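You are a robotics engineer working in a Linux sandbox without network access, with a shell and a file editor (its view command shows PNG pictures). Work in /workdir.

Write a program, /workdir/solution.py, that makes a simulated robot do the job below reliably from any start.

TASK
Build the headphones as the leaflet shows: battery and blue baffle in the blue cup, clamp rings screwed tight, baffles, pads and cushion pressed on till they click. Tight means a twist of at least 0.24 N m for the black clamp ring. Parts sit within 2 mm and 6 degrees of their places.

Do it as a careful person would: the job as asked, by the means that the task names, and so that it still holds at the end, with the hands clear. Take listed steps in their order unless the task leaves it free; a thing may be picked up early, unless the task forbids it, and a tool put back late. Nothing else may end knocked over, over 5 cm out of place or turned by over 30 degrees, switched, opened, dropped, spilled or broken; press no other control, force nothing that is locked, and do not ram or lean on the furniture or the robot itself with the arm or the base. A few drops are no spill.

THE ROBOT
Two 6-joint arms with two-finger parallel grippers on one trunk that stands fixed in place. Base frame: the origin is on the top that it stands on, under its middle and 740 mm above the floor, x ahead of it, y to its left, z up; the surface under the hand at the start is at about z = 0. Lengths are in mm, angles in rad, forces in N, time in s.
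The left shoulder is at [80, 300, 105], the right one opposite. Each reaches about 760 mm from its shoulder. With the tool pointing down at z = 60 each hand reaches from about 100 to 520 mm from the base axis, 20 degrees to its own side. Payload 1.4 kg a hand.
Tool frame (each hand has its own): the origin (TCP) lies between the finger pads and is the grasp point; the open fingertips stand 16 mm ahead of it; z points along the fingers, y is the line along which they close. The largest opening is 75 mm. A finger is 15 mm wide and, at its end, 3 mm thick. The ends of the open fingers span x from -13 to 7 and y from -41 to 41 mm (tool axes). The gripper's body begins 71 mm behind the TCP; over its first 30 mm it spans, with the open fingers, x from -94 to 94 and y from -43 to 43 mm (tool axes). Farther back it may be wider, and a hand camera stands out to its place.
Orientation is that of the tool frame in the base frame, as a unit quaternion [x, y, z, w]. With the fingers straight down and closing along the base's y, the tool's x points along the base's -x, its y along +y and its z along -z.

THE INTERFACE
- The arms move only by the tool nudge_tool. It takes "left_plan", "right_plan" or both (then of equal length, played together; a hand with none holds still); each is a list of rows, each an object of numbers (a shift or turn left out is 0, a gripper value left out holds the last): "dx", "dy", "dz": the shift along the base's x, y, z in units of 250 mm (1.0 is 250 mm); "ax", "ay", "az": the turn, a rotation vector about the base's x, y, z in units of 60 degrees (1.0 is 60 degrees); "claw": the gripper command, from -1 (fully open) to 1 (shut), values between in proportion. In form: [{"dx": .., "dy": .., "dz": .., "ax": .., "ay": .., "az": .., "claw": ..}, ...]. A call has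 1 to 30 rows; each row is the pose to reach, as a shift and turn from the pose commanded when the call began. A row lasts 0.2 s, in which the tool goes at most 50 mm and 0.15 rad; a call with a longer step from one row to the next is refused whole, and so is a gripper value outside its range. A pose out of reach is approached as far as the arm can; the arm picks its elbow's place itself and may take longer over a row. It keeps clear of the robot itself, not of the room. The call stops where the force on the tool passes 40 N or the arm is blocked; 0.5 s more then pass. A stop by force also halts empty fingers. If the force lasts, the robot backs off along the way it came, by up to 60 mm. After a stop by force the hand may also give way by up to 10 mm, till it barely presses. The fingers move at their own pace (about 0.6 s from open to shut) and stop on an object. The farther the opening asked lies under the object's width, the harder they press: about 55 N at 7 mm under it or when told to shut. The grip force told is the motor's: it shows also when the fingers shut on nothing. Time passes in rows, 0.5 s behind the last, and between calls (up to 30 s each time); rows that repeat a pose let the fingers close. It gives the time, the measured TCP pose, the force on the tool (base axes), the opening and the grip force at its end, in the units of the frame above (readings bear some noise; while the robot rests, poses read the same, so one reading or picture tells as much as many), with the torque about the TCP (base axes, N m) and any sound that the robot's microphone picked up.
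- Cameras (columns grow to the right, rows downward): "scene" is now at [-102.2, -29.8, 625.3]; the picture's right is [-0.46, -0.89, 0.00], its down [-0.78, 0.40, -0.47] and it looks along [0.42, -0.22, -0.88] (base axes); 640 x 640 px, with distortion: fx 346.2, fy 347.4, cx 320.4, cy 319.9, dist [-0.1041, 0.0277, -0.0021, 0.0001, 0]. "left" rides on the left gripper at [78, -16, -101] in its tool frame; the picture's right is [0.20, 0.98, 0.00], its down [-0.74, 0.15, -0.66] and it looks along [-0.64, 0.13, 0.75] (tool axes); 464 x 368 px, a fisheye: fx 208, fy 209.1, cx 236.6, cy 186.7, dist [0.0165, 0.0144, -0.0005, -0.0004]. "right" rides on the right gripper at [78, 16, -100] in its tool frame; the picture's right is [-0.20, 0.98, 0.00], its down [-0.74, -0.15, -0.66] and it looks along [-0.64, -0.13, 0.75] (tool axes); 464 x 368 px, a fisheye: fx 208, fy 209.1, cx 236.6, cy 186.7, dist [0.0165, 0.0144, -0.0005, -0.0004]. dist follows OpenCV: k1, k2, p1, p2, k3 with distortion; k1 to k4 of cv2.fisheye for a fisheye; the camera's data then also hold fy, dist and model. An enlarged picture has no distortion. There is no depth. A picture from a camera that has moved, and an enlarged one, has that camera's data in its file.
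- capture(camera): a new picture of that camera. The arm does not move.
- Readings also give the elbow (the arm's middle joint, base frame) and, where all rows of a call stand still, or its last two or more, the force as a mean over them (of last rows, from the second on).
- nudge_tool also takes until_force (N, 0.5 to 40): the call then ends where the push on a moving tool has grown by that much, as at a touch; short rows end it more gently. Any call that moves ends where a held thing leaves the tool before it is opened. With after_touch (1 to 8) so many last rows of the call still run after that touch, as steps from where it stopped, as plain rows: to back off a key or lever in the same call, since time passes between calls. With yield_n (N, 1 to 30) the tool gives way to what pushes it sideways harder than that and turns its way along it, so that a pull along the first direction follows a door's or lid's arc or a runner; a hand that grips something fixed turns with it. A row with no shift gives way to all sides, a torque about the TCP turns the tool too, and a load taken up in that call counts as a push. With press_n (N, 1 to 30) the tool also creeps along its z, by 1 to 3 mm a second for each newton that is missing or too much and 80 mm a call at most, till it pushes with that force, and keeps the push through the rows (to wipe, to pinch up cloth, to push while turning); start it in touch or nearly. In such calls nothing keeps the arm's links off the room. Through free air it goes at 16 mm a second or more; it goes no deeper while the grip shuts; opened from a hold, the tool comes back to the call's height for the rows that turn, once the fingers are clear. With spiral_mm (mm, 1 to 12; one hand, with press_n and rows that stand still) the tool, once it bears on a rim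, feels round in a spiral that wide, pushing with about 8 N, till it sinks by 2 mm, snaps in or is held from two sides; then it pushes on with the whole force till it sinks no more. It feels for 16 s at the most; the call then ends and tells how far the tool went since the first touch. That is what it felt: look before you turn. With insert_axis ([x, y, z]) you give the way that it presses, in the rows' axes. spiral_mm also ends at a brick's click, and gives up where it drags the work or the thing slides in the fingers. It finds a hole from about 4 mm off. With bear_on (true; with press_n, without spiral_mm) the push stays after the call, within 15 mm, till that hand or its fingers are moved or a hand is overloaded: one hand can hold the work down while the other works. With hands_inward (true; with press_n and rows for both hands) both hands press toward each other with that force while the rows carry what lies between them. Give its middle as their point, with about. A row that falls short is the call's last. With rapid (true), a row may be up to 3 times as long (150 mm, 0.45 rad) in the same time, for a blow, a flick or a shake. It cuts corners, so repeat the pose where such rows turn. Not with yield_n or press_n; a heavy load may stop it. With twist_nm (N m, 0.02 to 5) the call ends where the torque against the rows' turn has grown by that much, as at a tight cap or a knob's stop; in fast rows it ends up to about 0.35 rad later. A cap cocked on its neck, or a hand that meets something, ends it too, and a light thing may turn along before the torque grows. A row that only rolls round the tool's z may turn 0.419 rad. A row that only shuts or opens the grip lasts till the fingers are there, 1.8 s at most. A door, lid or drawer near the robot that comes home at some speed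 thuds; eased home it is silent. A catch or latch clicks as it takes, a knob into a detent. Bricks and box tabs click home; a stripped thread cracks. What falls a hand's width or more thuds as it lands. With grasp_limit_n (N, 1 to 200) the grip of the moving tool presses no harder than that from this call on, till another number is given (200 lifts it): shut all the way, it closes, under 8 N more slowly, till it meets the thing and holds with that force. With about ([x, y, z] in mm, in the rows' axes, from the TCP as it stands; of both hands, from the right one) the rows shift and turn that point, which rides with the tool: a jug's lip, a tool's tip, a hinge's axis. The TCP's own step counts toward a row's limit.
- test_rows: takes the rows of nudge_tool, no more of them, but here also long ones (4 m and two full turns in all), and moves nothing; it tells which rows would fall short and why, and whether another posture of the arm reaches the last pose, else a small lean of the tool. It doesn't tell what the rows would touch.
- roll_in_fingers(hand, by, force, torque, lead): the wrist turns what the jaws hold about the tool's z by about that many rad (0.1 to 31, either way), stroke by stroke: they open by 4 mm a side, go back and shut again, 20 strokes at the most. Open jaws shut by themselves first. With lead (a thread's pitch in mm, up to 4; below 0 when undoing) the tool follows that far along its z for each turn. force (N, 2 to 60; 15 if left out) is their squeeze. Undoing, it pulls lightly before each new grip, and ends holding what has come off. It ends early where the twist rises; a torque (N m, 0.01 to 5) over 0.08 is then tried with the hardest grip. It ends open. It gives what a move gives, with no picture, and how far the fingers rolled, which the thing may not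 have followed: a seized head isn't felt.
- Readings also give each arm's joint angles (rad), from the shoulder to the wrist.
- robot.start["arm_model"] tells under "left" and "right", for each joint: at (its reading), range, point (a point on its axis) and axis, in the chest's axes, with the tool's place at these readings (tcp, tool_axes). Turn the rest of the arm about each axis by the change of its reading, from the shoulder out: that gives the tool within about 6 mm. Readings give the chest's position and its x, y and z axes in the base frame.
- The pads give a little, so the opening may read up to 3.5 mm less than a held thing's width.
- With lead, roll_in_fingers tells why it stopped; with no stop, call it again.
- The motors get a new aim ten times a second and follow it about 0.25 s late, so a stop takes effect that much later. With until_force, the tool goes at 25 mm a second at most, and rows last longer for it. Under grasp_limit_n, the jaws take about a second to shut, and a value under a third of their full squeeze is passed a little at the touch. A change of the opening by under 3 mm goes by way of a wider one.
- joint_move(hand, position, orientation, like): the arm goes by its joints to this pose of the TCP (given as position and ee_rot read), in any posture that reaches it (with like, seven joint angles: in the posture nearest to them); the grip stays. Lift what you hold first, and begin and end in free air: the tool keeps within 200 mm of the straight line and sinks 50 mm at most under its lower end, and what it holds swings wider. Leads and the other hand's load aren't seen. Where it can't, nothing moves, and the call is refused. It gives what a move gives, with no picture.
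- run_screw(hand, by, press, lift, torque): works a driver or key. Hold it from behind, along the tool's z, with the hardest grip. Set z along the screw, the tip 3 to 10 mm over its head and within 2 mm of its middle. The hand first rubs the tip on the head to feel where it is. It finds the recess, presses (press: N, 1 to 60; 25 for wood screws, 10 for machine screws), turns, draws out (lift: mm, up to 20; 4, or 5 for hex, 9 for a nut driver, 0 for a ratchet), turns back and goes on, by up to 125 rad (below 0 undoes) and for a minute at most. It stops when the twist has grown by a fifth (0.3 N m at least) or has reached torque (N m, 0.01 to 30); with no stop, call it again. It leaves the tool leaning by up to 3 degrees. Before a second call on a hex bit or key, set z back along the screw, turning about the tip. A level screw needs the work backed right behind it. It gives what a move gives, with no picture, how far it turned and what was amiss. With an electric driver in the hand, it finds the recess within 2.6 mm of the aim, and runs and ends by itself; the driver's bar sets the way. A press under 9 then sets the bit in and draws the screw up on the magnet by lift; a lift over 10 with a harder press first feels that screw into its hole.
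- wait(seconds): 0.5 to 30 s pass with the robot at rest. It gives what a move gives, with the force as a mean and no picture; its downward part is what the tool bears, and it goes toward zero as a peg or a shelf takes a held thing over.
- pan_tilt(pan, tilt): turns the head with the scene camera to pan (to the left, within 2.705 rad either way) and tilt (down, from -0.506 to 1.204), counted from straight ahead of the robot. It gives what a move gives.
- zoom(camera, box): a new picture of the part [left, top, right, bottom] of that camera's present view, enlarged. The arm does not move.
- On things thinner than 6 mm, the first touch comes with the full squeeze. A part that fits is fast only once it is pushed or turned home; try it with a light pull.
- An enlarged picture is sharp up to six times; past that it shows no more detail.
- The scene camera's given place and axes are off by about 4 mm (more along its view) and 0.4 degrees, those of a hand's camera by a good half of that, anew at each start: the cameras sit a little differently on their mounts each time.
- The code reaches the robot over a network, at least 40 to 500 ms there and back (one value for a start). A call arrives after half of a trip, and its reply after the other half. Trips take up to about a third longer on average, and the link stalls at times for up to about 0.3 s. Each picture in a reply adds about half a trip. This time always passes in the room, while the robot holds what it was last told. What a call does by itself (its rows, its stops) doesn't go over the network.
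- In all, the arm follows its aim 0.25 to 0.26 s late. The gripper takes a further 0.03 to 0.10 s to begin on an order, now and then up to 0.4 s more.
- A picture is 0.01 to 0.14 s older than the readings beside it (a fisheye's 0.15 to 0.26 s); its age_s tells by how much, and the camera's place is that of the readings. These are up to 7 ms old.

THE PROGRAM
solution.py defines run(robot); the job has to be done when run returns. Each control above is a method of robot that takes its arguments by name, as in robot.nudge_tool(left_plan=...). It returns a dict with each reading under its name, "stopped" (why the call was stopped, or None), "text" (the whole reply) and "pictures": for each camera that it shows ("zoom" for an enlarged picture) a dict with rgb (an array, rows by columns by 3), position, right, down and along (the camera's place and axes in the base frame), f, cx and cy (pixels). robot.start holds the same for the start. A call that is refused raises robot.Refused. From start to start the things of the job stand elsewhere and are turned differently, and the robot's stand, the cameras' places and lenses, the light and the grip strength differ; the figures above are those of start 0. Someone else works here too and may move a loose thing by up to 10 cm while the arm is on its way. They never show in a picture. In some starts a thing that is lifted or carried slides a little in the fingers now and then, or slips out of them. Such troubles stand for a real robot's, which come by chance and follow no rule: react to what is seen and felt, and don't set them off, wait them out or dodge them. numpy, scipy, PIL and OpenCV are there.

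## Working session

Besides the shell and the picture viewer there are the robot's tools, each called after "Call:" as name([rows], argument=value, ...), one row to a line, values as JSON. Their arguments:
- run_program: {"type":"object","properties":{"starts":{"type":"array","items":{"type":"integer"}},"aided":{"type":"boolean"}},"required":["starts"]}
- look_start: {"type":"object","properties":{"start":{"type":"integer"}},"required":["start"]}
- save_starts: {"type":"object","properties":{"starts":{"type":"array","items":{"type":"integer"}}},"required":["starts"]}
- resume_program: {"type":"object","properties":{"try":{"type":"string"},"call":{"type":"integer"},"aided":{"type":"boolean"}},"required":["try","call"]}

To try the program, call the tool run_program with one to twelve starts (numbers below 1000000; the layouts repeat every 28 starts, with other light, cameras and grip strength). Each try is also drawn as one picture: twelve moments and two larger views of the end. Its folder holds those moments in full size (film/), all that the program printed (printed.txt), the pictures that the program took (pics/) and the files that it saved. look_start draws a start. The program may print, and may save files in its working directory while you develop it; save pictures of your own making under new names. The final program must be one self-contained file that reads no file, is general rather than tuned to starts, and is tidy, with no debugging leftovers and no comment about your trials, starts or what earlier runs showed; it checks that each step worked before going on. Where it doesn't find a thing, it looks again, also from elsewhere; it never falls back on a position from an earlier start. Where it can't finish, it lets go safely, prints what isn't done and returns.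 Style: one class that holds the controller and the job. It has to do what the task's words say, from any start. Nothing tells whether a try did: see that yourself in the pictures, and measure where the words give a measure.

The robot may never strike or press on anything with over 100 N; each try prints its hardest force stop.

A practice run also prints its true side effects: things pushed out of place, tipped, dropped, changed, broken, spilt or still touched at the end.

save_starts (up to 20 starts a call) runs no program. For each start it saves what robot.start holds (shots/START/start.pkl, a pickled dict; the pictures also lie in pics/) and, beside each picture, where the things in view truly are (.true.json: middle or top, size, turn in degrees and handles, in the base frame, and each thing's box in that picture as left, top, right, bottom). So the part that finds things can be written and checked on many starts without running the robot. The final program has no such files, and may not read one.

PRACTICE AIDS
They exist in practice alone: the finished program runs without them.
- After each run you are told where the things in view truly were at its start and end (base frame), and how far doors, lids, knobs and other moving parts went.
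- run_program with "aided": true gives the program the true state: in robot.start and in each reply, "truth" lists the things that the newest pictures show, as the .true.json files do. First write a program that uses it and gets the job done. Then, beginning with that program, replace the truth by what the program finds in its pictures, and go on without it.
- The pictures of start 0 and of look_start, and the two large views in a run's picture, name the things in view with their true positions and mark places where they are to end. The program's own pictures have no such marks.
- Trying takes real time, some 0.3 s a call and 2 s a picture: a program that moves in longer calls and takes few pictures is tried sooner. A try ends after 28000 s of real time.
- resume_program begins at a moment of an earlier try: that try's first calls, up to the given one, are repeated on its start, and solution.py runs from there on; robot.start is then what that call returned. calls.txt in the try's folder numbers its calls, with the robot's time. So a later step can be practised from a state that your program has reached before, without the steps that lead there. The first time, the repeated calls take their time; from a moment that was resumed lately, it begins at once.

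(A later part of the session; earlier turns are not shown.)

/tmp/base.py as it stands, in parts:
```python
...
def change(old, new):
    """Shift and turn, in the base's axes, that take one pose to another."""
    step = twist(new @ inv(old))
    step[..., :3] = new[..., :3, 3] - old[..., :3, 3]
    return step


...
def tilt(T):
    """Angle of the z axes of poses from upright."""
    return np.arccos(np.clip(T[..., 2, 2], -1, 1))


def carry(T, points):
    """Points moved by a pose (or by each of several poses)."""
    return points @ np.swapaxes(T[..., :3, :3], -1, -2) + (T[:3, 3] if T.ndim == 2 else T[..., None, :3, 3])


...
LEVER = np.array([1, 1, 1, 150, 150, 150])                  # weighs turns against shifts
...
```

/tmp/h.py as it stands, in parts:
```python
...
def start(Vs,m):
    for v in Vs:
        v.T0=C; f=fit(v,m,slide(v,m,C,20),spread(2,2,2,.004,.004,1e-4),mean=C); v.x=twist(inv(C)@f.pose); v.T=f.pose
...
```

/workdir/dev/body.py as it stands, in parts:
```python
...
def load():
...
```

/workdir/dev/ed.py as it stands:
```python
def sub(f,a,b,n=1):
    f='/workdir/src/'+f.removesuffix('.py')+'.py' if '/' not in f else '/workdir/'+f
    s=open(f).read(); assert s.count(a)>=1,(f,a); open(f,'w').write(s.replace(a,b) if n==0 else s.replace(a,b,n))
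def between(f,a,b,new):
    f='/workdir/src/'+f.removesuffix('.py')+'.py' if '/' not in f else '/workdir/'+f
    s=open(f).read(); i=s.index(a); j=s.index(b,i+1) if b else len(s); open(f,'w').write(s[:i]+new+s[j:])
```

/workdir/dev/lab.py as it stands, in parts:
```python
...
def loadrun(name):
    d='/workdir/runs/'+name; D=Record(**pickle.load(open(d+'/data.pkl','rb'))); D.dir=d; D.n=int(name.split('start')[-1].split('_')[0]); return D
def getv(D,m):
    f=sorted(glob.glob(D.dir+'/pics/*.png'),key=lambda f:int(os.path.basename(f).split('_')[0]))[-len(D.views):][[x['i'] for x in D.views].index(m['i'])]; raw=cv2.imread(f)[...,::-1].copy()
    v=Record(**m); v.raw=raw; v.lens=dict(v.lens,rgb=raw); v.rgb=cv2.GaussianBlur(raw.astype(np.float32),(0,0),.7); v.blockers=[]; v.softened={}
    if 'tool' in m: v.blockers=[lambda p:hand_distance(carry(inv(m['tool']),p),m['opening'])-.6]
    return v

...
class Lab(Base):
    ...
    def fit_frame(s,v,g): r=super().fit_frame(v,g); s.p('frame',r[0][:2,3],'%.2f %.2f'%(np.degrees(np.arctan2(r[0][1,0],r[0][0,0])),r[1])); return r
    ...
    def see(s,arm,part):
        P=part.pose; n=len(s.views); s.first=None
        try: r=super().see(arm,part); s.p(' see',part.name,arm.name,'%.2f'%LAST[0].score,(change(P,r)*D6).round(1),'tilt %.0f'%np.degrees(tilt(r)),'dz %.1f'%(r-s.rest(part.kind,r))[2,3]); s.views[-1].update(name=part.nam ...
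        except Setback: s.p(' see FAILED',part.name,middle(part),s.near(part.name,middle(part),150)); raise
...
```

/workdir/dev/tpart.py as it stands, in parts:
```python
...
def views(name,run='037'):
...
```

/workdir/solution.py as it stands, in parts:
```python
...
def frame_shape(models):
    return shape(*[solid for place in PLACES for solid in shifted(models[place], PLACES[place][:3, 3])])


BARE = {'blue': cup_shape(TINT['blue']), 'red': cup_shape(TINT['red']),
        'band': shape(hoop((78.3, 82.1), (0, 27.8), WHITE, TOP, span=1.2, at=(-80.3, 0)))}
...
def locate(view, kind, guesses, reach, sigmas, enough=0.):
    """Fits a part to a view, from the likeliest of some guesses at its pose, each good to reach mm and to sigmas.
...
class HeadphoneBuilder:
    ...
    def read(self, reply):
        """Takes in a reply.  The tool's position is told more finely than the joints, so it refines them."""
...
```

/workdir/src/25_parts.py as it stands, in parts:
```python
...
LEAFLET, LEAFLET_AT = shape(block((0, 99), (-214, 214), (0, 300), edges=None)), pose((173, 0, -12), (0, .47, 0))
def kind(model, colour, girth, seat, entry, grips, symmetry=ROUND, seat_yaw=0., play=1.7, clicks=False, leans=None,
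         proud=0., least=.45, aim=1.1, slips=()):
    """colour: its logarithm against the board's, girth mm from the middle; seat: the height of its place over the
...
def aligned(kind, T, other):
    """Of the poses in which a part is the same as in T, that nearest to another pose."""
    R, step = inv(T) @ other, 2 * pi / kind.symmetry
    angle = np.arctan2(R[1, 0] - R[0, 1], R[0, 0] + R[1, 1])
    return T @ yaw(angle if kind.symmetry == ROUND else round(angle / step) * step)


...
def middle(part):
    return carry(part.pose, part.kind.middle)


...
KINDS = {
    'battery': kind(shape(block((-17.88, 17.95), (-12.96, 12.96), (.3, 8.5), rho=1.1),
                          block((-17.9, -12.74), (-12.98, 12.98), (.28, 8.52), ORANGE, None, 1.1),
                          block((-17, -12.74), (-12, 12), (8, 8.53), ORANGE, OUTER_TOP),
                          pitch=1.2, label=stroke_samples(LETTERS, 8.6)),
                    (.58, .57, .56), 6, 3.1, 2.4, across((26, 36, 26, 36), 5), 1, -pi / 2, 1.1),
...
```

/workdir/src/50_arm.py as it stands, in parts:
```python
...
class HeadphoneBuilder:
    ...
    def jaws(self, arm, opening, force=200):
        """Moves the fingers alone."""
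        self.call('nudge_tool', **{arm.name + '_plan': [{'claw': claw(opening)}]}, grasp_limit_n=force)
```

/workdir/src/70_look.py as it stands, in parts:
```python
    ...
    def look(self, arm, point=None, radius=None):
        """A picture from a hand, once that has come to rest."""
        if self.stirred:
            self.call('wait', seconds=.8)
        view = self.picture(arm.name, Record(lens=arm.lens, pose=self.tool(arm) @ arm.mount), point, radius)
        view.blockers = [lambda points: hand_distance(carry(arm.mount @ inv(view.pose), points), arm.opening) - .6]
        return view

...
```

```bash
cd /workdir; grep -n "locate(\|favour(\|Record(model\|\.aim\b\|slips\|stirred" src/*.py; cat src/80_find.py; sed -n 40,66p src/25_parts.py; ls runs/050_start237 runs/050_start237/pics; cat dev/tsurvey.py | head -40
```

```text
src/25_parts.py:50:         proud=0., least=.45, aim=1.1, slips=()):
src/25_parts.py:56:    is taken to be seen; aim: how far aside it may be let go at the first try; slips: moves, in its own axes, after
src/25_parts.py:60:    return Record(model=model, colour=np.array(colour), girth=girth, seat=pose((0, 0, seat), (0, 0, seat_yaw)),
src/25_parts.py:63:                  height=high[2], play=play, proud=proud, least=least, aim=aim, slips=slips)
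src/25_parts.py:133:                    slips=[pose((-80.3, 0, 0), (0, 0, turn)) @ pose((80.3, 0, 0)) for turn in (-.16, -.08, .08, .16)]),
src/30_vision.py:163:def locate(view, kind, guesses, reach, sigmas, enough=0.):
src/30_vision.py:185:    slipped = [fit(view, kind.model, best.pose @ slip, prior, (7, 5, 3, 2, 1.5)) for slip in kind.slips]
src/30_vision.py:189:def favour(view, kind, found, T, sigmas, margin=.1):
src/50_arm.py:26:        self.stirred = False                # whether an arm has just moved
src/50_arm.py:63:            self.stirred = control != 'wait'
src/50_arm.py:95:        steps = change(arm.aim, poses)
src/50_arm.py:116:                arm.aim, arm.adrift = T, False
src/50_arm.py:128:            last = poses[-1] if poses else arm.aim
src/50_arm.py:133:            turned = norm(change(arm.aim, np.array(poses[:30]))[:, 3:], axis=1)
src/50_arm.py:137:            arm.aim, poses = poses[count - 1], poses[count:]
src/50_arm.py:139:                arm.aim = forward(arm.chain, arm.q)
src/70_look.py:19:        if self.stirred:
src/70_look.py:132:        found = locate(view, kind, [part.pose], 14, SEEN_SIGMAS, .82)
src/70_look.py:134:            other = locate(view, kind, self.guesses(kind, middle(part)), 14, SEEN_SIGMAS, .82)
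src/70_look.py:141:            found = favour(view, kind, found, levelled(kind, found.pose), (5, 5, 5, .003, .003, .05))
src/70_look.py:144:            found = favour(view, kind, found, as_before, (5, 5, 5, .015, .015, .015), .17)  # face on, tilts look alike
src/70_look.py:161:        found = locate(view, part.kind, [part.pose], 6, (1.5, 1.5, 1.5, .05, .05, .05))
src/70_look.py:164:            found = locate(view, part.kind, swung, 12, (3, 3, 3, .1, .1, .1))
src/70_look.py:166:        if clear and favour(view, part.kind, found, part.pose, (.1, .1, .1, .002, .002, .002)) is found:
src/70_look.py:189:        found = locate(view, kind, [part.pose, seat, pose((0, 0, kind.entry)) @ seat], 6, (2, 2, 2, .05, .05, .05))
src/70_look.py:190:        found = favour(view, kind, found, seat, (1, 1, .05, .002, .002, .02))
src/80_find.py:26:        found = locate(view, Record(model=frame_shape(BARE), symmetry=1), guesses, 25, (15, 15, 8, .01, .01, .08))
src/80_find.py:101:                found = locate(view, kind, self.guesses(kind, point), kind.radius / 3 + 5, (5, 5, 5, .05, .05, .2))
src/90_job.py:60:        found = locate(view, kind, [T], 5, (1.5, 1.5, 1.5, .04, .04, .04))
src/90_job.py:127:        for tolerance in np.geomspace(kind.aim, 1.7, 5):

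    # ------------------------------------------------------------ finding things

    def table_points(self, low, high):
        """A grid on the board and the table between two corners, but for the cups and the leaflet."""
        points = grid(low, high)
        points[:, 2] = BOARD_TOP * on_board(self.board, points)
        x, y, _ = abs(carry(inv(self.place_pose('blue')), points) + [0, 66, 0]).T
        ahead, aside, _ = carry(inv(self.leaflet), points).T
        return points[(np.hypot(x, y - 66) > 45) & ((ahead < -12) | (abs(aside) > 220))]

    def in_sight(self, view, points):
        """Which points are in a view and not behind an arm."""
        camera = view.pose[:3, 3]
        seen = in_frame(view, project(view, points), 25)
        links = np.vstack([self.body(arm, arm.q) for arm in self.arms]) - camera
        links = links[norm(links, axis=1) > 150]
        rays, lengths = unit(points - camera), norm(points - camera, axis=1)
        for link in links:
            along = np.clip(rays @ link, 0, lengths)
            seen &= link @ link + along * (along - 2 * rays @ link) > 40 ** 2
        seen[seen] = unblocked(view, points[seen])
        return seen

    def fit_frame(self, view, guesses):
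        found = locate(view, Record(model=frame_shape(BARE), symmetry=1), guesses, 25, (15, 15, 8, .01, .01, .08))
        T = found.pose
        ray = T[:3, 3] - view.pose[:3, 3]
        return pose(T[:3, 3] + ray * (BOARD_TOP - T[2, 3]) / ray[2]) @ yaw(np.arctan2(T[1, 0], T[0, 0])), found.score

    def find_leaflet(self, view):
        """Finds where along the board's far edge the leaflet stands, by its print."""
        y, z = np.mgrid[-270:270:2., 110:280:4.]
        grey = sample(view.rgb, project(view, carry(self.board @ LEAFLET_AT, np.stack([0 * y, y, z], -1)))).mean(-1)
        ink = abs(np.diff(grey)).mean(1)
        sums = np.convolve(np.minimum(ink, np.median(ink)), np.ones(205), 'valid')
        self.leaflet = self.board @ LEAFLET_AT @ pose((0, y[sums.argmax() + 102, 0], 0))

    def find_frame(self):
        """Finds the headphone frame by its dark cups: first roughly, then with the arms out of the way."""
        for y in 0, -250, 250:
            whole = self.face(np.array([330., y, 0]))
            points = grid((120, -600), (520, 600)) + OVER + [0, 0, BOARD_TOP]
            spots = likely_spots(whole, CUP, points[in_frame(whole, project(whole, points))])
            for _, (point, _) in zip(range(5), spots):
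                view = self.picture('scene', whole, point + [50, 0, 0], 210)
                guesses = [pose((*point[:2], BOARD_TOP)) @ yaw(angle) @ inv(PLACES[place])
                           for place in TINT for angle in (0, -.15, .15)]
                board, score = self.fit_frame(view, guesses)
                if score > .3:
                    self.board, self.leaflet = board, board @ LEAFLET_AT
                    self.make_homes()
                    for arm in self.arms:
                        self.park(arm)
                    whole = self.face(board[:3, 3])
                    self.board, score = self.fit_frame(self.picture('scene', whole, board[:3, 3], 160), [board])
                    if score > .6:
                        self.find_leaflet(whole)
                        self.doubt[30:, 30:] = spread(1, 1, .01)
                        return
                    break
        self.board = None
        raise Setback('the headphone frame is not to be seen')

    def guesses(self, kind, point):
        """The ways in which a part may lie at a point: flat, tipped over a near edge of the board, or awry in a cup."""
        tips, in_cup = [np.eye(4)], self.place_at(point) in TINT
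        for angle in np.arange(0, 8, 1 if in_cup else 2) * pi / 4:
            out, axis = (self.board @ yaw(angle))[:3, :2].T
            if in_cup or np.diff(on_board(self.board, point + np.outer([-kind.radius - 6, 14], out)) * 1) < 0:
                tips += [pose(turn=axis * np.arctan(slope / kind.radius)) for slope in (5, 10, 17)]
        turns = np.arange(12 // kind.symmetry or 1) * pi / 6
        return [self.rest(kind, pose(point) @ tip @ yaw(angle) @ pose(turn=(0, lean, 0)) @ pose(-kind.middle))
                for tip in tips for angle in turns for lean in kind.leans]

    def missing(self, name, merit=0):
        found = sum(part.name == name and part.merit >= merit for part in self.loose)
        return sum(step[0] == name for step in self.steps) - found

    def note(self, name, T, merit):
        """Enters a part that was seen, unless better ones were seen in its place or of its kind."""
        kind = KINDS[name]
        part = Record(name=name, kind=kind, pose=T, merit=merit, sure=False, off=None)
        rivals = [other for other in self.loose if norm(middle(other) - middle(part)) < max(kind.slim, other.kind.slim)]
        if all(other.merit < merit for other in rivals):
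            self.loose = [other for other in self.loose if not any(other is rival for rival in rivals)] + [part]
            if self.missing(name) < 0:
                self.drop(min((other for other in self.loose if other.name == name), key=lambda other: other.merit))

    def drop(self, part):
        self.loose = [other for other in self.loose if other is not part]

    def search(self, view, points):
        """Notes the parts that a view shows at some points.  Tells which of the points it shows."""
        seen = self.in_sight(view, points)
        for name, kind in KINDS.items():
            spots = likely_spots(view, kind, points[seen] + [0, 0, .8 * kind.height], self.board)
            for _, (point, likeness) in zip(range(3 * (name in dict(self.steps))), spots):
                if any(norm(middle(part) - point) < part.kind.slim + 8 and part.merit > PLAIN for part in self.loose):
                    continue
                found = locate(view, kind, self.guesses(kind, point), kind.radius / 3 + 5, (5, 5, 5, .05, .05, .2))
                T = found.pose
                for _ in range(2):
                    ray = T[:3, 3] - view.pose[:3, 3]
                    T = pose(ray * (self.rest(kind, T) - T)[2, 3] / ray[2]) @ T
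                if found.score > .3 and found.score + likeness > 1.15:
                    self.note(name, T, found.score + likeness)
        return seen

    def survey(self, wanted):
        """Looks for the parts: from the head, then with the hands where the head can't see and, till those of the
        wanted kind are plainly seen, everywhere."""
        for arm in self.arms:
            self.park(arm)
        points = self.table_points((-70, self.board[1, 3] - 500), (660, self.board[1, 3] + 500))
        whole, unseen = self.face(self.board[:3, 3]), np.ones(len(points), bool)
        for x, y in product((-220, 80), (-300, 0, 300)):
            unseen &= ~self.search(self.picture('scene', whole, carry(self.board, np.array([x, y, 0])), 230), points)
        for todo, names, merit in (unseen, list(KINDS), 0), (np.ones(len(points), bool), [wanted], PLAIN):
            todo &= (points[:, 0] > -20) & (points[:, 0] < 620) & (abs(points[:, 1] - self.board[1, 3]) < 450)
            while todo.sum() > 150 and any(self.missing(name, merit) > 0 for name in names):
                few = points[todo][::todo.sum() // 300 + 1]
                point = few[np.exp(-(norm(few[:, None] - few, axis=-1) / 90) ** 2).sum(1).argmax()]
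                gap = norm(points - point, axis=1)
                todo &= gap > 50
                try:
                    arm = self.hover(self.arms, point, (110, 150))
                except Setback:
                    self.recover()
                else:
                    todo[gap < 220] &= ~self.search(self.look(arm), points[gap < 220]) | (gap[gap < 220] > 170)
                 *[hoop(24, (0, 8), edges=None, at=(-130, y)) for y in (-280, 280)],
                 block((127, 134), (-336, -304), (0, 6), edges=None))
ROOM = shape(block((-900, 900), (-900, -600), (-12, 900), edges=None),
             block((-20, 900), (645, 900), (-12, 900), edges=None))
TRUNK = shape(*[block((34, 86), (y - 99, y + 99), (-99, 59), edges=None) for y in (-300, 300)],
              block((-150, 30), (-30, 30), (-9, 600), edges=None))
LEAFLET, LEAFLET_AT = shape(block((0, 99), (-214, 214), (0, 300), edges=None)), pose((173, 0, -12), (0, .47, 0))


def kind(model, colour, girth, seat, entry, grips, symmetry=ROUND, seat_yaw=0., play=1.7, clicks=False, leans=None,
         proud=0., least=.45, aim=1.1, slips=()):
    """colour: its logarithm against the board's, girth mm from the middle; seat: the height of its place over the
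    board; entry: how far above that it meets the rim it has to pass; grips: (pose of the point between the
    fingertips, whose y they close along; width gripped); symmetry: in how many turns it is the same; play: how far
    aside it may sit; leans: the angles about its y at which it lies still, each with the angle at which to let it go
    so that it rights itself by a step; proud: how far it is screwed down; least: the score of a fit from which on it
    is taken to be seen; aim: how far aside it may be let go at the first try; slips: moves, in its own axes, after
    which much of its outline is the same."""
    points = skin(model)
    low, high = points.min(0), points.max(0)
    return Record(model=model, colour=np.array(colour), girth=girth, seat=pose((0, 0, seat), (0, 0, seat_yaw)),
                  entry=entry, grips=grips, symmetry=symmetry, clicks=clicks, leans=leans or {0: 0}, skin=points,
                  middle=(low + high) / 2, radius=(high - low)[:2].max() / 2, slim=(high - low)[:2].min() / 2,
                  height=high[2], play=play, proud=proud, least=least, aim=aim, slips=slips)


def symmetries(kind, fineness=1):
runs/050_start237:
calls.txt
film
film.png
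pics
printed.txt
solution.py

runs/050_start237/pics:
000_left.json
000_left.png
000_right.json
000_right.png
000_scene.json
000_scene.png
004_scene.json
004_scene.png
005_zoom.json
005_zoom.png
import sys; sys.path.insert(0,'/workdir/dev')
from lab import *
from truths import truths
class Off(HeadphoneBuilder):
    def note(s,name,T,merit): s.cands.append((name,T,merit)); super().note(name,T,merit)
def make(D):
    st=pickle.load(open(f'/workdir/shots/{D.n%28}/start.pkl','rb')); b=Off(Record(start=st)); b.cands=[]; return b
if __name__=='__main__':
  for n in map(int,sys.argv[1:]):
    D=loadrun(glob.glob(f'/workdir/runs/*_start{n}')[-1].split('/')[-1]); b=make(D); t0=time.time()
    v=getv(D,D.views[0]); P=b.table_points((120,-600),(520,600),5)+[0,0,25]; sp=[(p,l) for _,(p,l) in zip(range(5),likely_spots(v,CUP,P))]
    print('##',n,'cups',[int(min(norm((p-(D.board@PLACES[c])[:3,3])[:2]) for c in TINT)) for p,l in sp],end=' ')
    v=getv(D,D.views[1]); T,sc=b.fit_frame(v,[pose([8,-8,0])@D.board@yaw(a) for a in(0,.15)]); print('frame %.2f'%sc,(change(D.board,T)*D6)[[0,1,5]],'wrong %.2f'%b.fit_frame(v,[pose([0,132,0])@D.board,pose([0,-132,0])@D.board])[1])
    b.board=T; off=(T-D.board)[:3,3]; vs=[getv(D,m) for m in D.views if m['tag']=='tile']; TT={(t['name'],tuple(t['centre'])):t for v in vs for t in v.truth if kind_of(t)}
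    for a,q in zip(b.arms,vs[0].qs): a.q=q
    P=b.table_points((-70,T[1,3]-520),(680,T[1,3]+520),4); L=carry(inv(T),P); P=P[~((L[:,0]>160)&(abs(L[:,1])<240))&(norm(abs(L[:,:2]+[70,0])-[0,66],axis=1)>45)]; seen=np.zeros(len(P),bool)
    for v in vs: seen|=b.search(v,P)
    out=[]
    for t in TT.values():
        c=np.array(t['centre'])+off; p=[p for p in b.loose if p.name==kind_of(t) and norm(middle(p)-c)<15]
        if p:
            p=p[0]; p.ok=1; e=norm(middle(p)-c); dt=np.degrees(tilt(p.pose))-t['tilt']; dy=0 if p.kind.symmetry==24 or t['tilt']>5 else np.degrees(wrap(p.kind.symmetry*twist(inv(true_pose(t))@p.pose)[5])/p.kind.symmetry)
            if e>9 or abs(dt)>12 or abs(dy)>8 or p.merit<1.35: out.append('%s m%.2f e%.0f dt%.0f/%d dy%.0f'%(p.name,p.merit,e,dt,t['tilt'],dy))
        else: out.append('MISS %s %s t%d seen%d'%(kind_of(t),(c-T[:3,3])[:2].round(),t['tilt'],seen[norm(P-c,axis=1).argmin()]))
    out+=['FALSE %s %s m%.2f'%(p.name,(middle(p)-T[:3,3])[:2].round(),p.merit) for p in b.loose if not hasattr(p,'ok')]
    fc=[(nm,round(float(m),2)) for nm,X,m in b.cands if not any(kind_of(t)==nm and norm(np.array(t['centre'])+off-carry(X,KINDS[nm].middle))<15 for t in TT.values())]
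    print('  %.0fs'%(time.time()-t0),len(b.loose),'; '.join(out),'| fc',fc)
```

```bash
cd /workdir && export PYTHONPATH=$PYTHONPATH:dev && python3 - <<'E'
from ed import *
sub('80_find','''        found = locate(view, Record(model=frame_shape(BARE), symmetry=1), guesses, 25, (15, 15, 8, .01, .01, .08))
''','''        frame = Record(model=frame_shape(BARE), symmetry=1, slips=())
        found = locate(view, frame, guesses, 25, (15, 15, 8, .01, .01, .08))
''')
E
cat src/*.py > solution.py; sed -n 20,200p dev/lab.py | cut -c1-220 | head -120; cat dev/core.py | head -40 | cut -c1-200; cat runs/050_start237/calls.txt
```

```text
        if c!='test_rows' and (ex or r.get('stopped')): s.p('  !',c,r.get('stopped'),ex)
        if c=='test_rows' and 'fall short' in r['text']: s.p('  ! test',r['text'][:160])
        return r
    def picture(s,camera,view,point=None,radius=None):
        v=super().picture(camera,view,point,radius); v.i=len(s.log); v.raw=v.lens['rgb']; s.last_view=v; fn=sys._getframe(2).f_code.co_name
        arm=[a for a in s.arms if a.name==camera]
        s.views.append(dict(i=v.i,cam=camera,pose=v.pose,lens={k:x for k,x in v.lens.items() if k!='rgb'},tag=s.tag,fn=fn,point=point,qs=[a.q for a in s.arms],error=s.error,truth=s.truth,**(dict(q=arm[0].q,tool=s.tool(ar
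        return v
    def show(s,v,items,tag=''): cv2.imwrite('v%03d_%s.jpg'%(v.i,tag),drawv(v,items,1,v.rgb.shape[0]!=640)[...,::-1],[1,88])
    def save(s): pickle.dump(dict(log=s.log,views=s.views,board=s.board,error=s.error,doubt=s.doubt,chains=[a.chain for a in s.arms]),open('data.pkl','wb'))

def loadrun(name):
    d='/workdir/runs/'+name; D=Record(**pickle.load(open(d+'/data.pkl','rb'))); D.dir=d; D.n=int(name.split('start')[-1].split('_')[0]); return D
def getv(D,m):
    f=sorted(glob.glob(D.dir+'/pics/*.png'),key=lambda f:int(os.path.basename(f).split('_')[0]))[-len(D.views):][[x['i'] for x in D.views].index(m['i'])]; raw=cv2.imread(f)[...,::-1].copy()
    v=Record(**m); v.raw=raw; v.lens=dict(v.lens,rgb=raw); v.rgb=cv2.GaussianBlur(raw.astype(np.float32),(0,0),.7); v.blockers=[]; v.softened={}
    if 'tool' in m: v.blockers=[lambda p:hand_distance(carry(inv(m['tool']),p),m['opening'])-.6]
    return v

STATE=('error','doubt','arms','board','leaflet','loose','models','steps','clicked','shunned')
class Lab(Base):
    """the real program with logging, pictures and checkpoints"""
    stop_at=None; patience=5
    @classmethod
    def make(cls,robot):
        if robot.start['time_s']<1: return cls(robot)
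        b=cls.__new__(cls); b.start_log(robot); b.robot=robot
        fs=glob.glob('/workdir/runs/*_start%d/ck/*.pkl'%b.n); f=min(fs,key=lambda f:(round(abs(float(os.path.basename(f)[:-4])-robot.start['time_s']),1),-os.path.getmtime(f)))
        st=pickle.load(open(f,'rb')); robot.start.setdefault('pictures',{})['scene']=st.pop('scene'); b.__dict__.update(st); b.read(robot.start); b.p('resumed',f,b.steps[:1]); b.resumed=True
        if 'leaflet' not in st: b.leaflet=b.board@LEAFLET_AT
        for p in b.loose: p.kind=KINDS[p.name]
        return b
    def ck(s):
        os.makedirs('ck',exist_ok=True); st={k:getattr(s,k) for k in STATE}; st['scene']={'position':s.robot.start['pictures']['scene']['position']}
        pickle.dump(st,open('ck/%.1f.pkl'%s.readings['time_s'],'wb'))
    def attempt(s,action,*a):
        if action.__name__=='prepare' and getattr(s,'resumed',0): return
        if s.stop_at is not None and len(STEPS)-len(s.steps)>=s.stop_at and a: raise Setback('stop_at')
        if a: s.call('wait',seconds=.5); s.ck()
        s.p('STEP',action.__name__,*a,'cpu %.0f'%time.process_time()); s.tag=str(a[0] if a else '')
        n=[0]
        def act(*a):
            try: return action(*a)
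            except TROUBLES as e:
                if not isinstance(e,Setback): s.p('BUG',traceback.format_exc()[-900:])
                s.p('SETBACK',e,[f.name for f in traceback.extract_tb(e.__traceback__)][2:-1]); n[0]+=1
                if n[0]>=s.patience: raise KeyError('patience')
                raise
        return super().attempt(act,*a)
    def near(s,name,p,r=60): return [(t['centre'],t['tilt']) for t in s.truth or [] if kind_of(t)==name and norm(np.array(t['centre'][:2])-p[:2])<r]
    def fit_frame(s,v,g): r=super().fit_frame(v,g); s.p('frame',r[0][:2,3],'%.2f %.2f'%(np.degrees(np.arctan2(r[0][1,0],r[0][0,0])),r[1])); return r
    def survey(s,w):
        n=len(s.views); super().survey(w); s.p('survey',len(s.views)-n,'views; missing',{k:s.missing(k) for k in KINDS if s.missing(k)},[(p.name,round(float(p.merit),2)) for p in s.loose if p.merit<1.4])
    def find_fingers(s,arm): m=arm.mount; r=super().find_fingers(arm); s.p('fingers',arm.name,r,change(m,arm.mount)[:3],'%.2f'%arm.fingers); return r
    def fix(s,arm,v,*a):
        place=min(PLACES,key=lambda p:norm((s.place_pose(p)-s.tool(arm))[:2,3])); wide=v.lens.get('model')=='fisheye'
        T=inv(s.place_pose(place))@s.tool(arm); r=super().fix(arm,v,*a); d=change(T,inv(s.place_pose(place))@s.tool(arm))*D6
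        s.p(' fix','W' if wide else 'c',place,r,'%.2f %d'%(LAST[0].score,LAST[0].count),d[:3].round(1),'%.1f'%norm(d[3:]),'F',(s.error[30:]*[1,1,57.3]).round(1))
        s.views[-1].update(fixed=v.pose,frame=s.frame_pose(),left=len(s.steps))
        if wide or not arm.part: s.show(v,[(frame_shape(s.models),s.frame_pose())],'fix')
        return r
    def see(s,arm,part):
        P=part.pose; n=len(s.views); s.first=None
        try: r=super().see(arm,part); s.p(' see',part.name,arm.name,'%.2f'%LAST[0].score,(change(P,r)*D6).round(1),'tilt %.0f'%np.degrees(tilt(r)),'dz %.1f'%(r-s.rest(part.kind,r))[2,3]); s.views[-1].update(name=part.nam
        except Setback: s.p(' see FAILED',part.name,middle(part),s.near(part.name,middle(part),150)); raise
    def approach(s,part,goal):
        o,seen,stop=r=super().approach(part,goal); s.p(' option',o.arm.name,'cost %.1f pick %.1f pitch %.2f'%(o.cost,o.pick,tilt(o.hold@pose(turn=(pi,0,0)))),'at',middle(part).round(),'stop',None if stop is None else sto
    def lift(s,a):
        H=a.held; part=a.part; super().lift(a); s.p(' held %.2f'%LAST[0].score,(change(H,a.held)*D6).round(1),a.opening); s.views[-1].update(name=part.name,found=s.tool(a)@a.held); s.show(s.last_view,[(part.kind.model,s.
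    def check_hold(s,arm,v):
        H=arm.held
        try: super().check_hold(arm,v)
        finally:
            s.hold_score=LAST[0].score
            if arm.held is not H: s.p(' SLID',(change(H,arm.held)*D6).round(1))
    def sight(s,arm,place,share):
        try: T=super().sight(arm,place,share); s.p(' off %.2f'%s.hold_score,(change(T@arm.held,s.tool(arm)@arm.held)*D6).round(1)); return T
        finally: v=s.last_view; v.blockers=v.blockers[:1]; s.show(v,[(arm.part.kind.model,s.tool(arm)@arm.held)],'sight')
    def examine(s,arm,part,place,share):
        r=super().examine(arm,part,place,share); K=part.kind; S=aligned(K,s.place_pose(place)@K.seat,part.pose)
        s.p('EXAMINE',part.name,r,'%.2f'%LAST[0].score,(change(S,part.pose)*D6).round(1),s.near(part.name,S[:3,3])); s.show(s.last_view,[(K.model,part.pose)],'exam'); return r
    def grip_ring(s,arm,place,share):
        r=super().grip_ring(arm,place,share); s.p(' ring',arm.name,arm.opening,[(t['name'][:6],t['centre'],t['yaw']) for t in s.truth or [] if ('clamp' in t['name'] or 'baffle' in t['name']) and norm(np.array(t['centre']
    def follow(s,arm,path,*a,**k):
        q=arm.q; r=super().follow(arm,path,*a,**k)
        if 'twist_nm' in k: s.p(' stroke',k['twist_nm'],r,'dq6 %.2f'%(arm.q[5]-q[5]),s.readings[arm.name+'_torque'],s.readings[arm.name+'_force'])
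        return r
import core
LAST=[None]; _fit=core.fit
def _logged(*a,**k): LAST[0]=_fit(*a,**k); return LAST[0]
core.fit=_logged
def lab_run(robot,stop_at=None,cls=Lab):
    b=cls.make(robot); b.stop_at=stop_at
    try: b.build()
    except Exception: b.p(traceback.format_exc()[-1200:])
    finally:
        b.p('END cpu %.0f'%time.process_time(),b.steps[:1]); b.save(); robot.pan_tilt(pan=2.5,tilt=-.5)
import glob,pickle,sys,os
_src=''.join(open(f).read() for f in sorted(glob.glob('/workdir/src/*.py')))
import linecache; linecache.cache['SRC']=(len(_src),None,_src.splitlines(True),'SRC'); exec(compile(_src,'SRC','exec'))
from mont import mont
np.set_printoptions(precision=2,suppress=True,linewidth=220)
def V(c):
    v=Record(lens={k:c[k] for k in c if k!='rgb'},raw=c['rgb'],rgb=cv2.GaussianBlur(c['rgb'].astype(np.float32),(0,0),.7),pose=axes_pose(c['position'],[c['right'],c['down'],c['along']]),blockers=[])
    return v
def drawv(v,items,scale=1.5,flip=True):
    im=cv2.resize(np.clip(getattr(v,'raw',v.rgb),0,255).astype(np.uint8),None,fx=scale,fy=scale,interpolation=cv2.INTER_CUBIC)
    for m,T in items:
        rows=outline(v,m,T) if isinstance(m,Record) else m
        if not len(rows): continue
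        for u,w in zip((project(v,carry(T,rows[:,:3]))+.5)*scale-.5,rows[:,6:9]): cv2.circle(im,(int(u[0]*16),int(u[1]*16)),12,(0,255,0) if w.any() else (255,0,255),-1,cv2.LINE_AA,4)
    return np.ascontiguousarray(im[::-1,::-1]) if flip else im
def loadv(tag):
    C=[]
    for n in(2,22,23,14):
        for p in pickle.load(open(f'/workdir/runs/006_start{n}/data.pkl','rb'))['pics']:
            if tag in p['tag']: v=V(p); v.n=n; v.P=p['P']; v.tag=p['tag']; v.true=[t for t in p['truth'] if norm(np.array(t['centre'])-p['P'])<3]; C.append(v)
    return C
def bundle(C,build,g,free,its=6,prior=spread(20,20,20,.1,.1,.1),reaches=(4,3,2,2,1.5,1.5,1.5,1.5,1.5,1.5),quiet=False):
    """C: views with .T ; build(g dict)->shape"""
    g=dict(g); ng=len(free); h=np.array([.01]*3+[1e-4]*3)
    def pts(m,v,T,idx,flip):
        e=m.edges[idx]; sight=unit(e[:,:3]-carry(inv(T),v.pose[:3,3])); side=unit(np.cross(e[:,3:6],sight))*flip
        return e[:,:3]+e[:,12:13]*side
    for it in range(its):
        n=ng+6*len(C); A=np.zeros((n,n)); B=np.zeros(n); rs=[]; m=build(g); ms=[]
        for k in free:
            for d in(.002,-.002,.0002,-.0002):
                mm=build({**g,k:g[k]+d})
                if len(mm.edges)==len(m.edges): break
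            ms.append((mm,d))
        for k,v in enumerate(C):
            T=v.T; rows=outline(v,m,T,2000); U,N,ok=find_edges(v,rows,T,reaches[it]); ok=ok>1.5; rows,U,N=rows[ok],U[ok],N[ok]
            e=m.edges; sight=unit(e[:,:3]-carry(inv(T),v.pose[:3,3])); side=unit(np.cross(e[:,3:6],sight)); fl=np.where(dot(side,e[:,6:9]+e[:,9:12])<0,-1,1)[:,None]
            from scipy.spatial import cKDTree
            idx=cKDTree(e[:,:3]+e[:,12:13]*side*fl).query(rows[:,:3])[1]
            f=lambda x,mm:dot(project(v,carry(T@pose(x[:3],x[3:]),pts(mm,v,T,idx,fl[idx])))-U,N)
1 0.9 s joint_move
2 1.9 s joint_move
3 3.3 s pan_tilt
4 3.6 s capture
5 4.2 s zoom
```

```bash
cd /workdir && export PYTHONPATH=$PYTHONPATH:dev && cat > /tmp/t15.py <<'E'
from lab import *
import json
def fresh(D):
    st=pickle.load(open(f'/workdir/shots/{D.n%28}/start.pkl','rb')); b=HeadphoneBuilder(Record(start=st,Refused=KeyError)); b.board=D.board; b.leaflet=D.board@LEAFLET_AT; return b
D=loadrun('049_start209'); b=fresh(D)
# frame
for m in D.views[:4]:
    if m['cam']=='scene' and m['point'] is not None: print('frame %.2f'%b.fit_frame(getv(D,m),[D.board])[1])
# look waits once
calls=[]
def wait(**k): calls.append('wait'); return {**b.readings}
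def capture(camera): calls.append('capture'); return {'pictures':b.robot.start['pictures']}
def nudge_tool(**k): calls.append('nudge'); return {**b.readings,'stopped':None}
b.robot.wait,b.robot.capture,b.robot.nudge_tool=wait,capture,nudge_tool
b.jaws(b.arms[0],75); b.look(b.arms[0]); b.look(b.arms[0]); print(calls)
# see, on every recorded view, each from the pose seen before
for run in sys.argv[1:]:
    D=loadrun(run); b=fresh(D); part=None; out=[]
    for m in D.views:
        if m['fn']!='see' or 'found' not in m: continue
        if part is None or part.name!=m['name'] or norm(middle(part)-carry(m['found'],part.kind.middle))>25:
            part=Record(name=m['name'],kind=KINDS[m['name']],pose=m['found'],merit=2,sure=True,off=None); b.loose=[part]
        b.look=lambda *a:getv(D,m)
        try: T=b.see(b.arms[0],part); e=norm(change(aligned(part.kind,m['found'],T),T)*LEVER); out.append('%d%s%s'%(m['i'],part.name[:3],'' if e<2 else '(%.0f t%.0f)'%(e,np.degrees(tilt(T)))))
        except Setback as e: out.append('%d FAIL'%m['i'])
    print(run,' '.join(out))
E
time timeout 280 python3 /tmp/t15.py 049_start209 049_start214 049_start213 2>&1 | tail -20
```

```text
frame 0.95
frame 0.92
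['nudge', 'wait', 'capture', 'capture']
049_start209 81bat 83bat 191mod 193mod 221fel 223fel 254fel 256fel 280blu 282blu 308red 310red 334dri 336dri 345dri 349dri 351dri 376dri 378dri 403gri 405gri 433gri 435gri 459rin 462rin 465rin(40 t17) 468rin 475rin(41 t17) 478rin 481rin(42 t17) 484rin 491rin(41 t17) 494rin(3 t18) 497rin(40 t18) 500rin(6 t19) 507rin(37 t19) 510rin(4 t19) 513rin(36 t19) 516rin(4 t18) 523rin(38 t18) 526rin(5 t18) 529rin(39 t18) 532rin(5 t19) 539rin(38 t18) 542rin(5 t18) 545rin(38 t18) 548rin(3 t18) 555 FAIL 558rin(4 t18)
049_start214 86bat 88bat 159mod 161mod 185fel 187fel 210fel 212fel 231fel 233fel 257blu 259blu 281red 283red 305dri 307dri 333dri(4 t0) 335dri 357dri 359dri 383gri 385gri 410gri 412gri 442rin 444rin 544rin 546rin 644pad 646pad 668pad 670pad 691cus 695cus 704cus(38 t4) 707cus 710cus 720cus 722cus 816cus 818cus 846cus 848cus 877cus 879cus 908cus 910cus
049_start213 68bat 70bat 98mod 100mod 118mod 120mod 143fel 145fel 179fel 181fel 206blu 208blu 232red 234red 257dri 259dri 285dri(4 t0) 287dri(20 t10) 297dri 299dri 319dri 321dri 344gri 346gri 371gri 373gri 396rin 398rin 494rin 496rin(3 t0) 596pad 598pad 621pad 623pad 642pad 644pad 667cus 669cus 690cus 693cus 695cus
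real	1m47.031s
user	1m48.617s
sys	0m3.791s
```

```bash
cd /workdir && python3 - <<'E'
# every attribute read in solution.py must be set somewhere: list those that are not
import ast,builtins
src=open('solution.py').read(); t=ast.parse(src)
setn={k.arg for n in ast.walk(t) if isinstance(n,ast.Call) for k in n.keywords}|{n.attr for n in ast.walk(t) if isinstance(n,ast.Attribute) and isinstance(n.ctx,ast.Store)}|{n.name for n in ast.walk(t) if isinstance(n,ast.FunctionDef)}
import numpy as np,cv2
from scipy.spatial.transform import Rotation
lib=set(dir(np))|set(dir(np.ndarray))|set(dir(cv2))|set(dir(np.linalg))|set(dir(Rotation))|set(dir(list))|set(dir(dict))|set(dir(str))|set(dir(slice))|set(dir(cv2.fisheye))|set(dir(np.random))|set(dir(np.random.default_rng(0)))
print({n.attr for n in ast.walk(t) if isinstance(n,ast.Attribute)}-setn-lib)
for n in ast.walk(t):
    if isinstance(n,ast.Call) and getattr(n.func,'id','')=='Record': print(n.lineno,[k.arg for k in n.keywords])
E
```

```text
{'Refused'}
320 ['colour', 'girth', 'radius']
98 ['round', 'at', 'box', 'tint', 'rho', 'edges']
104 ['round', 'at', 'box', 'tint', 'rho', 'edges']
149 ['solids', 'edges', 'tints', 'cylinders', 'reach', 'label']
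244 ['model', 'colour', 'girth', 'seat', 'entry', 'grips', 'symmetry', 'clicks', 'leans', 'skin', 'middle', 'radius', 'slim', 'height', 'play', 'proud', 'least', 'aim', 'slips']
534 ['pose', 'score', 'count', 'info']
631 ['points', 'axes', 'screws', 'at', 'base', 'limits', 'tool']
162 [None]
723 ['name', 'side', 'span', 'chain', 'lens', 'aim', 'adrift', 'q', 'home', 'mount', 'lead', 'opening', 'part', 'held', 'width', 'fingers', 'calibrated']
1178 ['lens', 'pose', 'blockers', 'softened', 'rgb']
1383 ['model', 'symmetry', 'slips']
1441 ['name', 'kind', 'pose', 'merit', 'sure', 'off']
522 ['pose', 'score', 'count', 'info']
1135 ['arm', 'pose', 'cost', 'rise', 'opening']
1185 ['lens', 'pose']
1021 ['cost', 'pose', 'options']
1703 ['arm', 'pose', 'rise', 'opening']
997 ['arm', 'hold', 'skew', 'width', 'opening', 'rise', 'pose', 'pick', 'cost']
984 ['arm', 'grip', 'width', 'opening', 'start', 'holds', 'takes', 'costs', 'pitches']
1039 ['cost', 'pose', 'options']
1097 ['path', 'room']
```

```bash
cd /workdir && grep -n "^\[2[89][0-9] \|^\[30[0-9] " runs/049_start213/log.txt | cut -c1-200; grep "^\[69[0-9] \|^\[70[0-9] \|^\[71[0-9] " runs/049_start214/log.txt | cut -c1-200
```

```text
134:[281 467]   ! test right hand would fall short: row 17 (row 17: the arm would meet the other arm; short by 21.0 mm and 0.0 rad; no clear posture reaches the last pose from here; i
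135:[282 467]   ! test right hand would fall short: row 16, 17 (row 16: the arm would meet the other arm; short by 11.0 mm and 0.052 rad; no clear posture reaches the last pose from h
136:[285 473]  see driver right 0.88 [-0.9 -2.9  6.   1.9  0.4  0. ] tilt 2 dz 5.7
137:[285 473]  option right cost 8.3 pick 6.3 pitch 0.40 at [371.  82.  20.] stop None
138:[287 474]  see driver right 0.38 [ 2.6  0.2 -1.2  8.3 -1.2 -0. ] tilt 10 dz -3.4
139:[287 474] SETBACK the driver has moved []
140:[297 500]  see driver left 0.79 [-7.3 -2.6 -3.2 -8.2  2.   0.2] tilt 2 dz -1.0
141:[297 500]  option left cost 1.3 pick 0.1 pitch 0.20 at [366.  80.  20.] stop [268. -70.  12.]
142:[299 502]  see driver left 0.76 [ 1.2  0.3 -2.3 -0.5 -0.1  0. ] tilt 1 dz -2.2
143:[303 508]  held 0.81 [-0.7  0.1  0.4  0.5 -0.2 -0.1] 38.4
[691 1307]  see cushion right 0.62 [   0.2   -0.4    1.5  -89.9   -8.9 -139.5] tilt 0 dz 4.3
[695 1324]  see cushion right 0.38 [ 16.5 -10.3  24.4  -2.7  -2.6  -0.8] tilt 4 dz 26.8
[699 1338]  see FAILED cushion [ 520.78 -620.68   52.27] [([499.0, -598.0, 28.0], 0)]
[699 1338] SETBACK the cushion is not where it was ['approach', 'approach', 'see']
[704 1365]  see cushion right 0.40 [ 6.6 -9.1 24.1 -1.5 11.6  0.3] tilt 11 dz 20.7
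[707 1378]  see cushion right 0.63 [  1.4   8.5 -16.2   1.6 -11.4  -0.8] tilt 0 dz 7.9
[710 1392]  see cushion right 0.57 [-21.6   6.3 -13.6   1.    2.8  -0.1] tilt 3 dz -15.1
[710 1392]  option right cost 15.7 pick 7.0 pitch 0.60 at [ 492. -605.   29.] stop None
[713 1395]  see FAILED cushion [ 491.93 -605.31   28.65] [([489.0, -600.0, 29.0], 38)]
[713 1395] SETBACK the cushion is not where it was ['grasp', 'see']
```

```bash
cd /workdir && cat src/*.py > solution.py && rm -rf old/src_050 && cp -r src old/src_051
```

```text
(no output)
```

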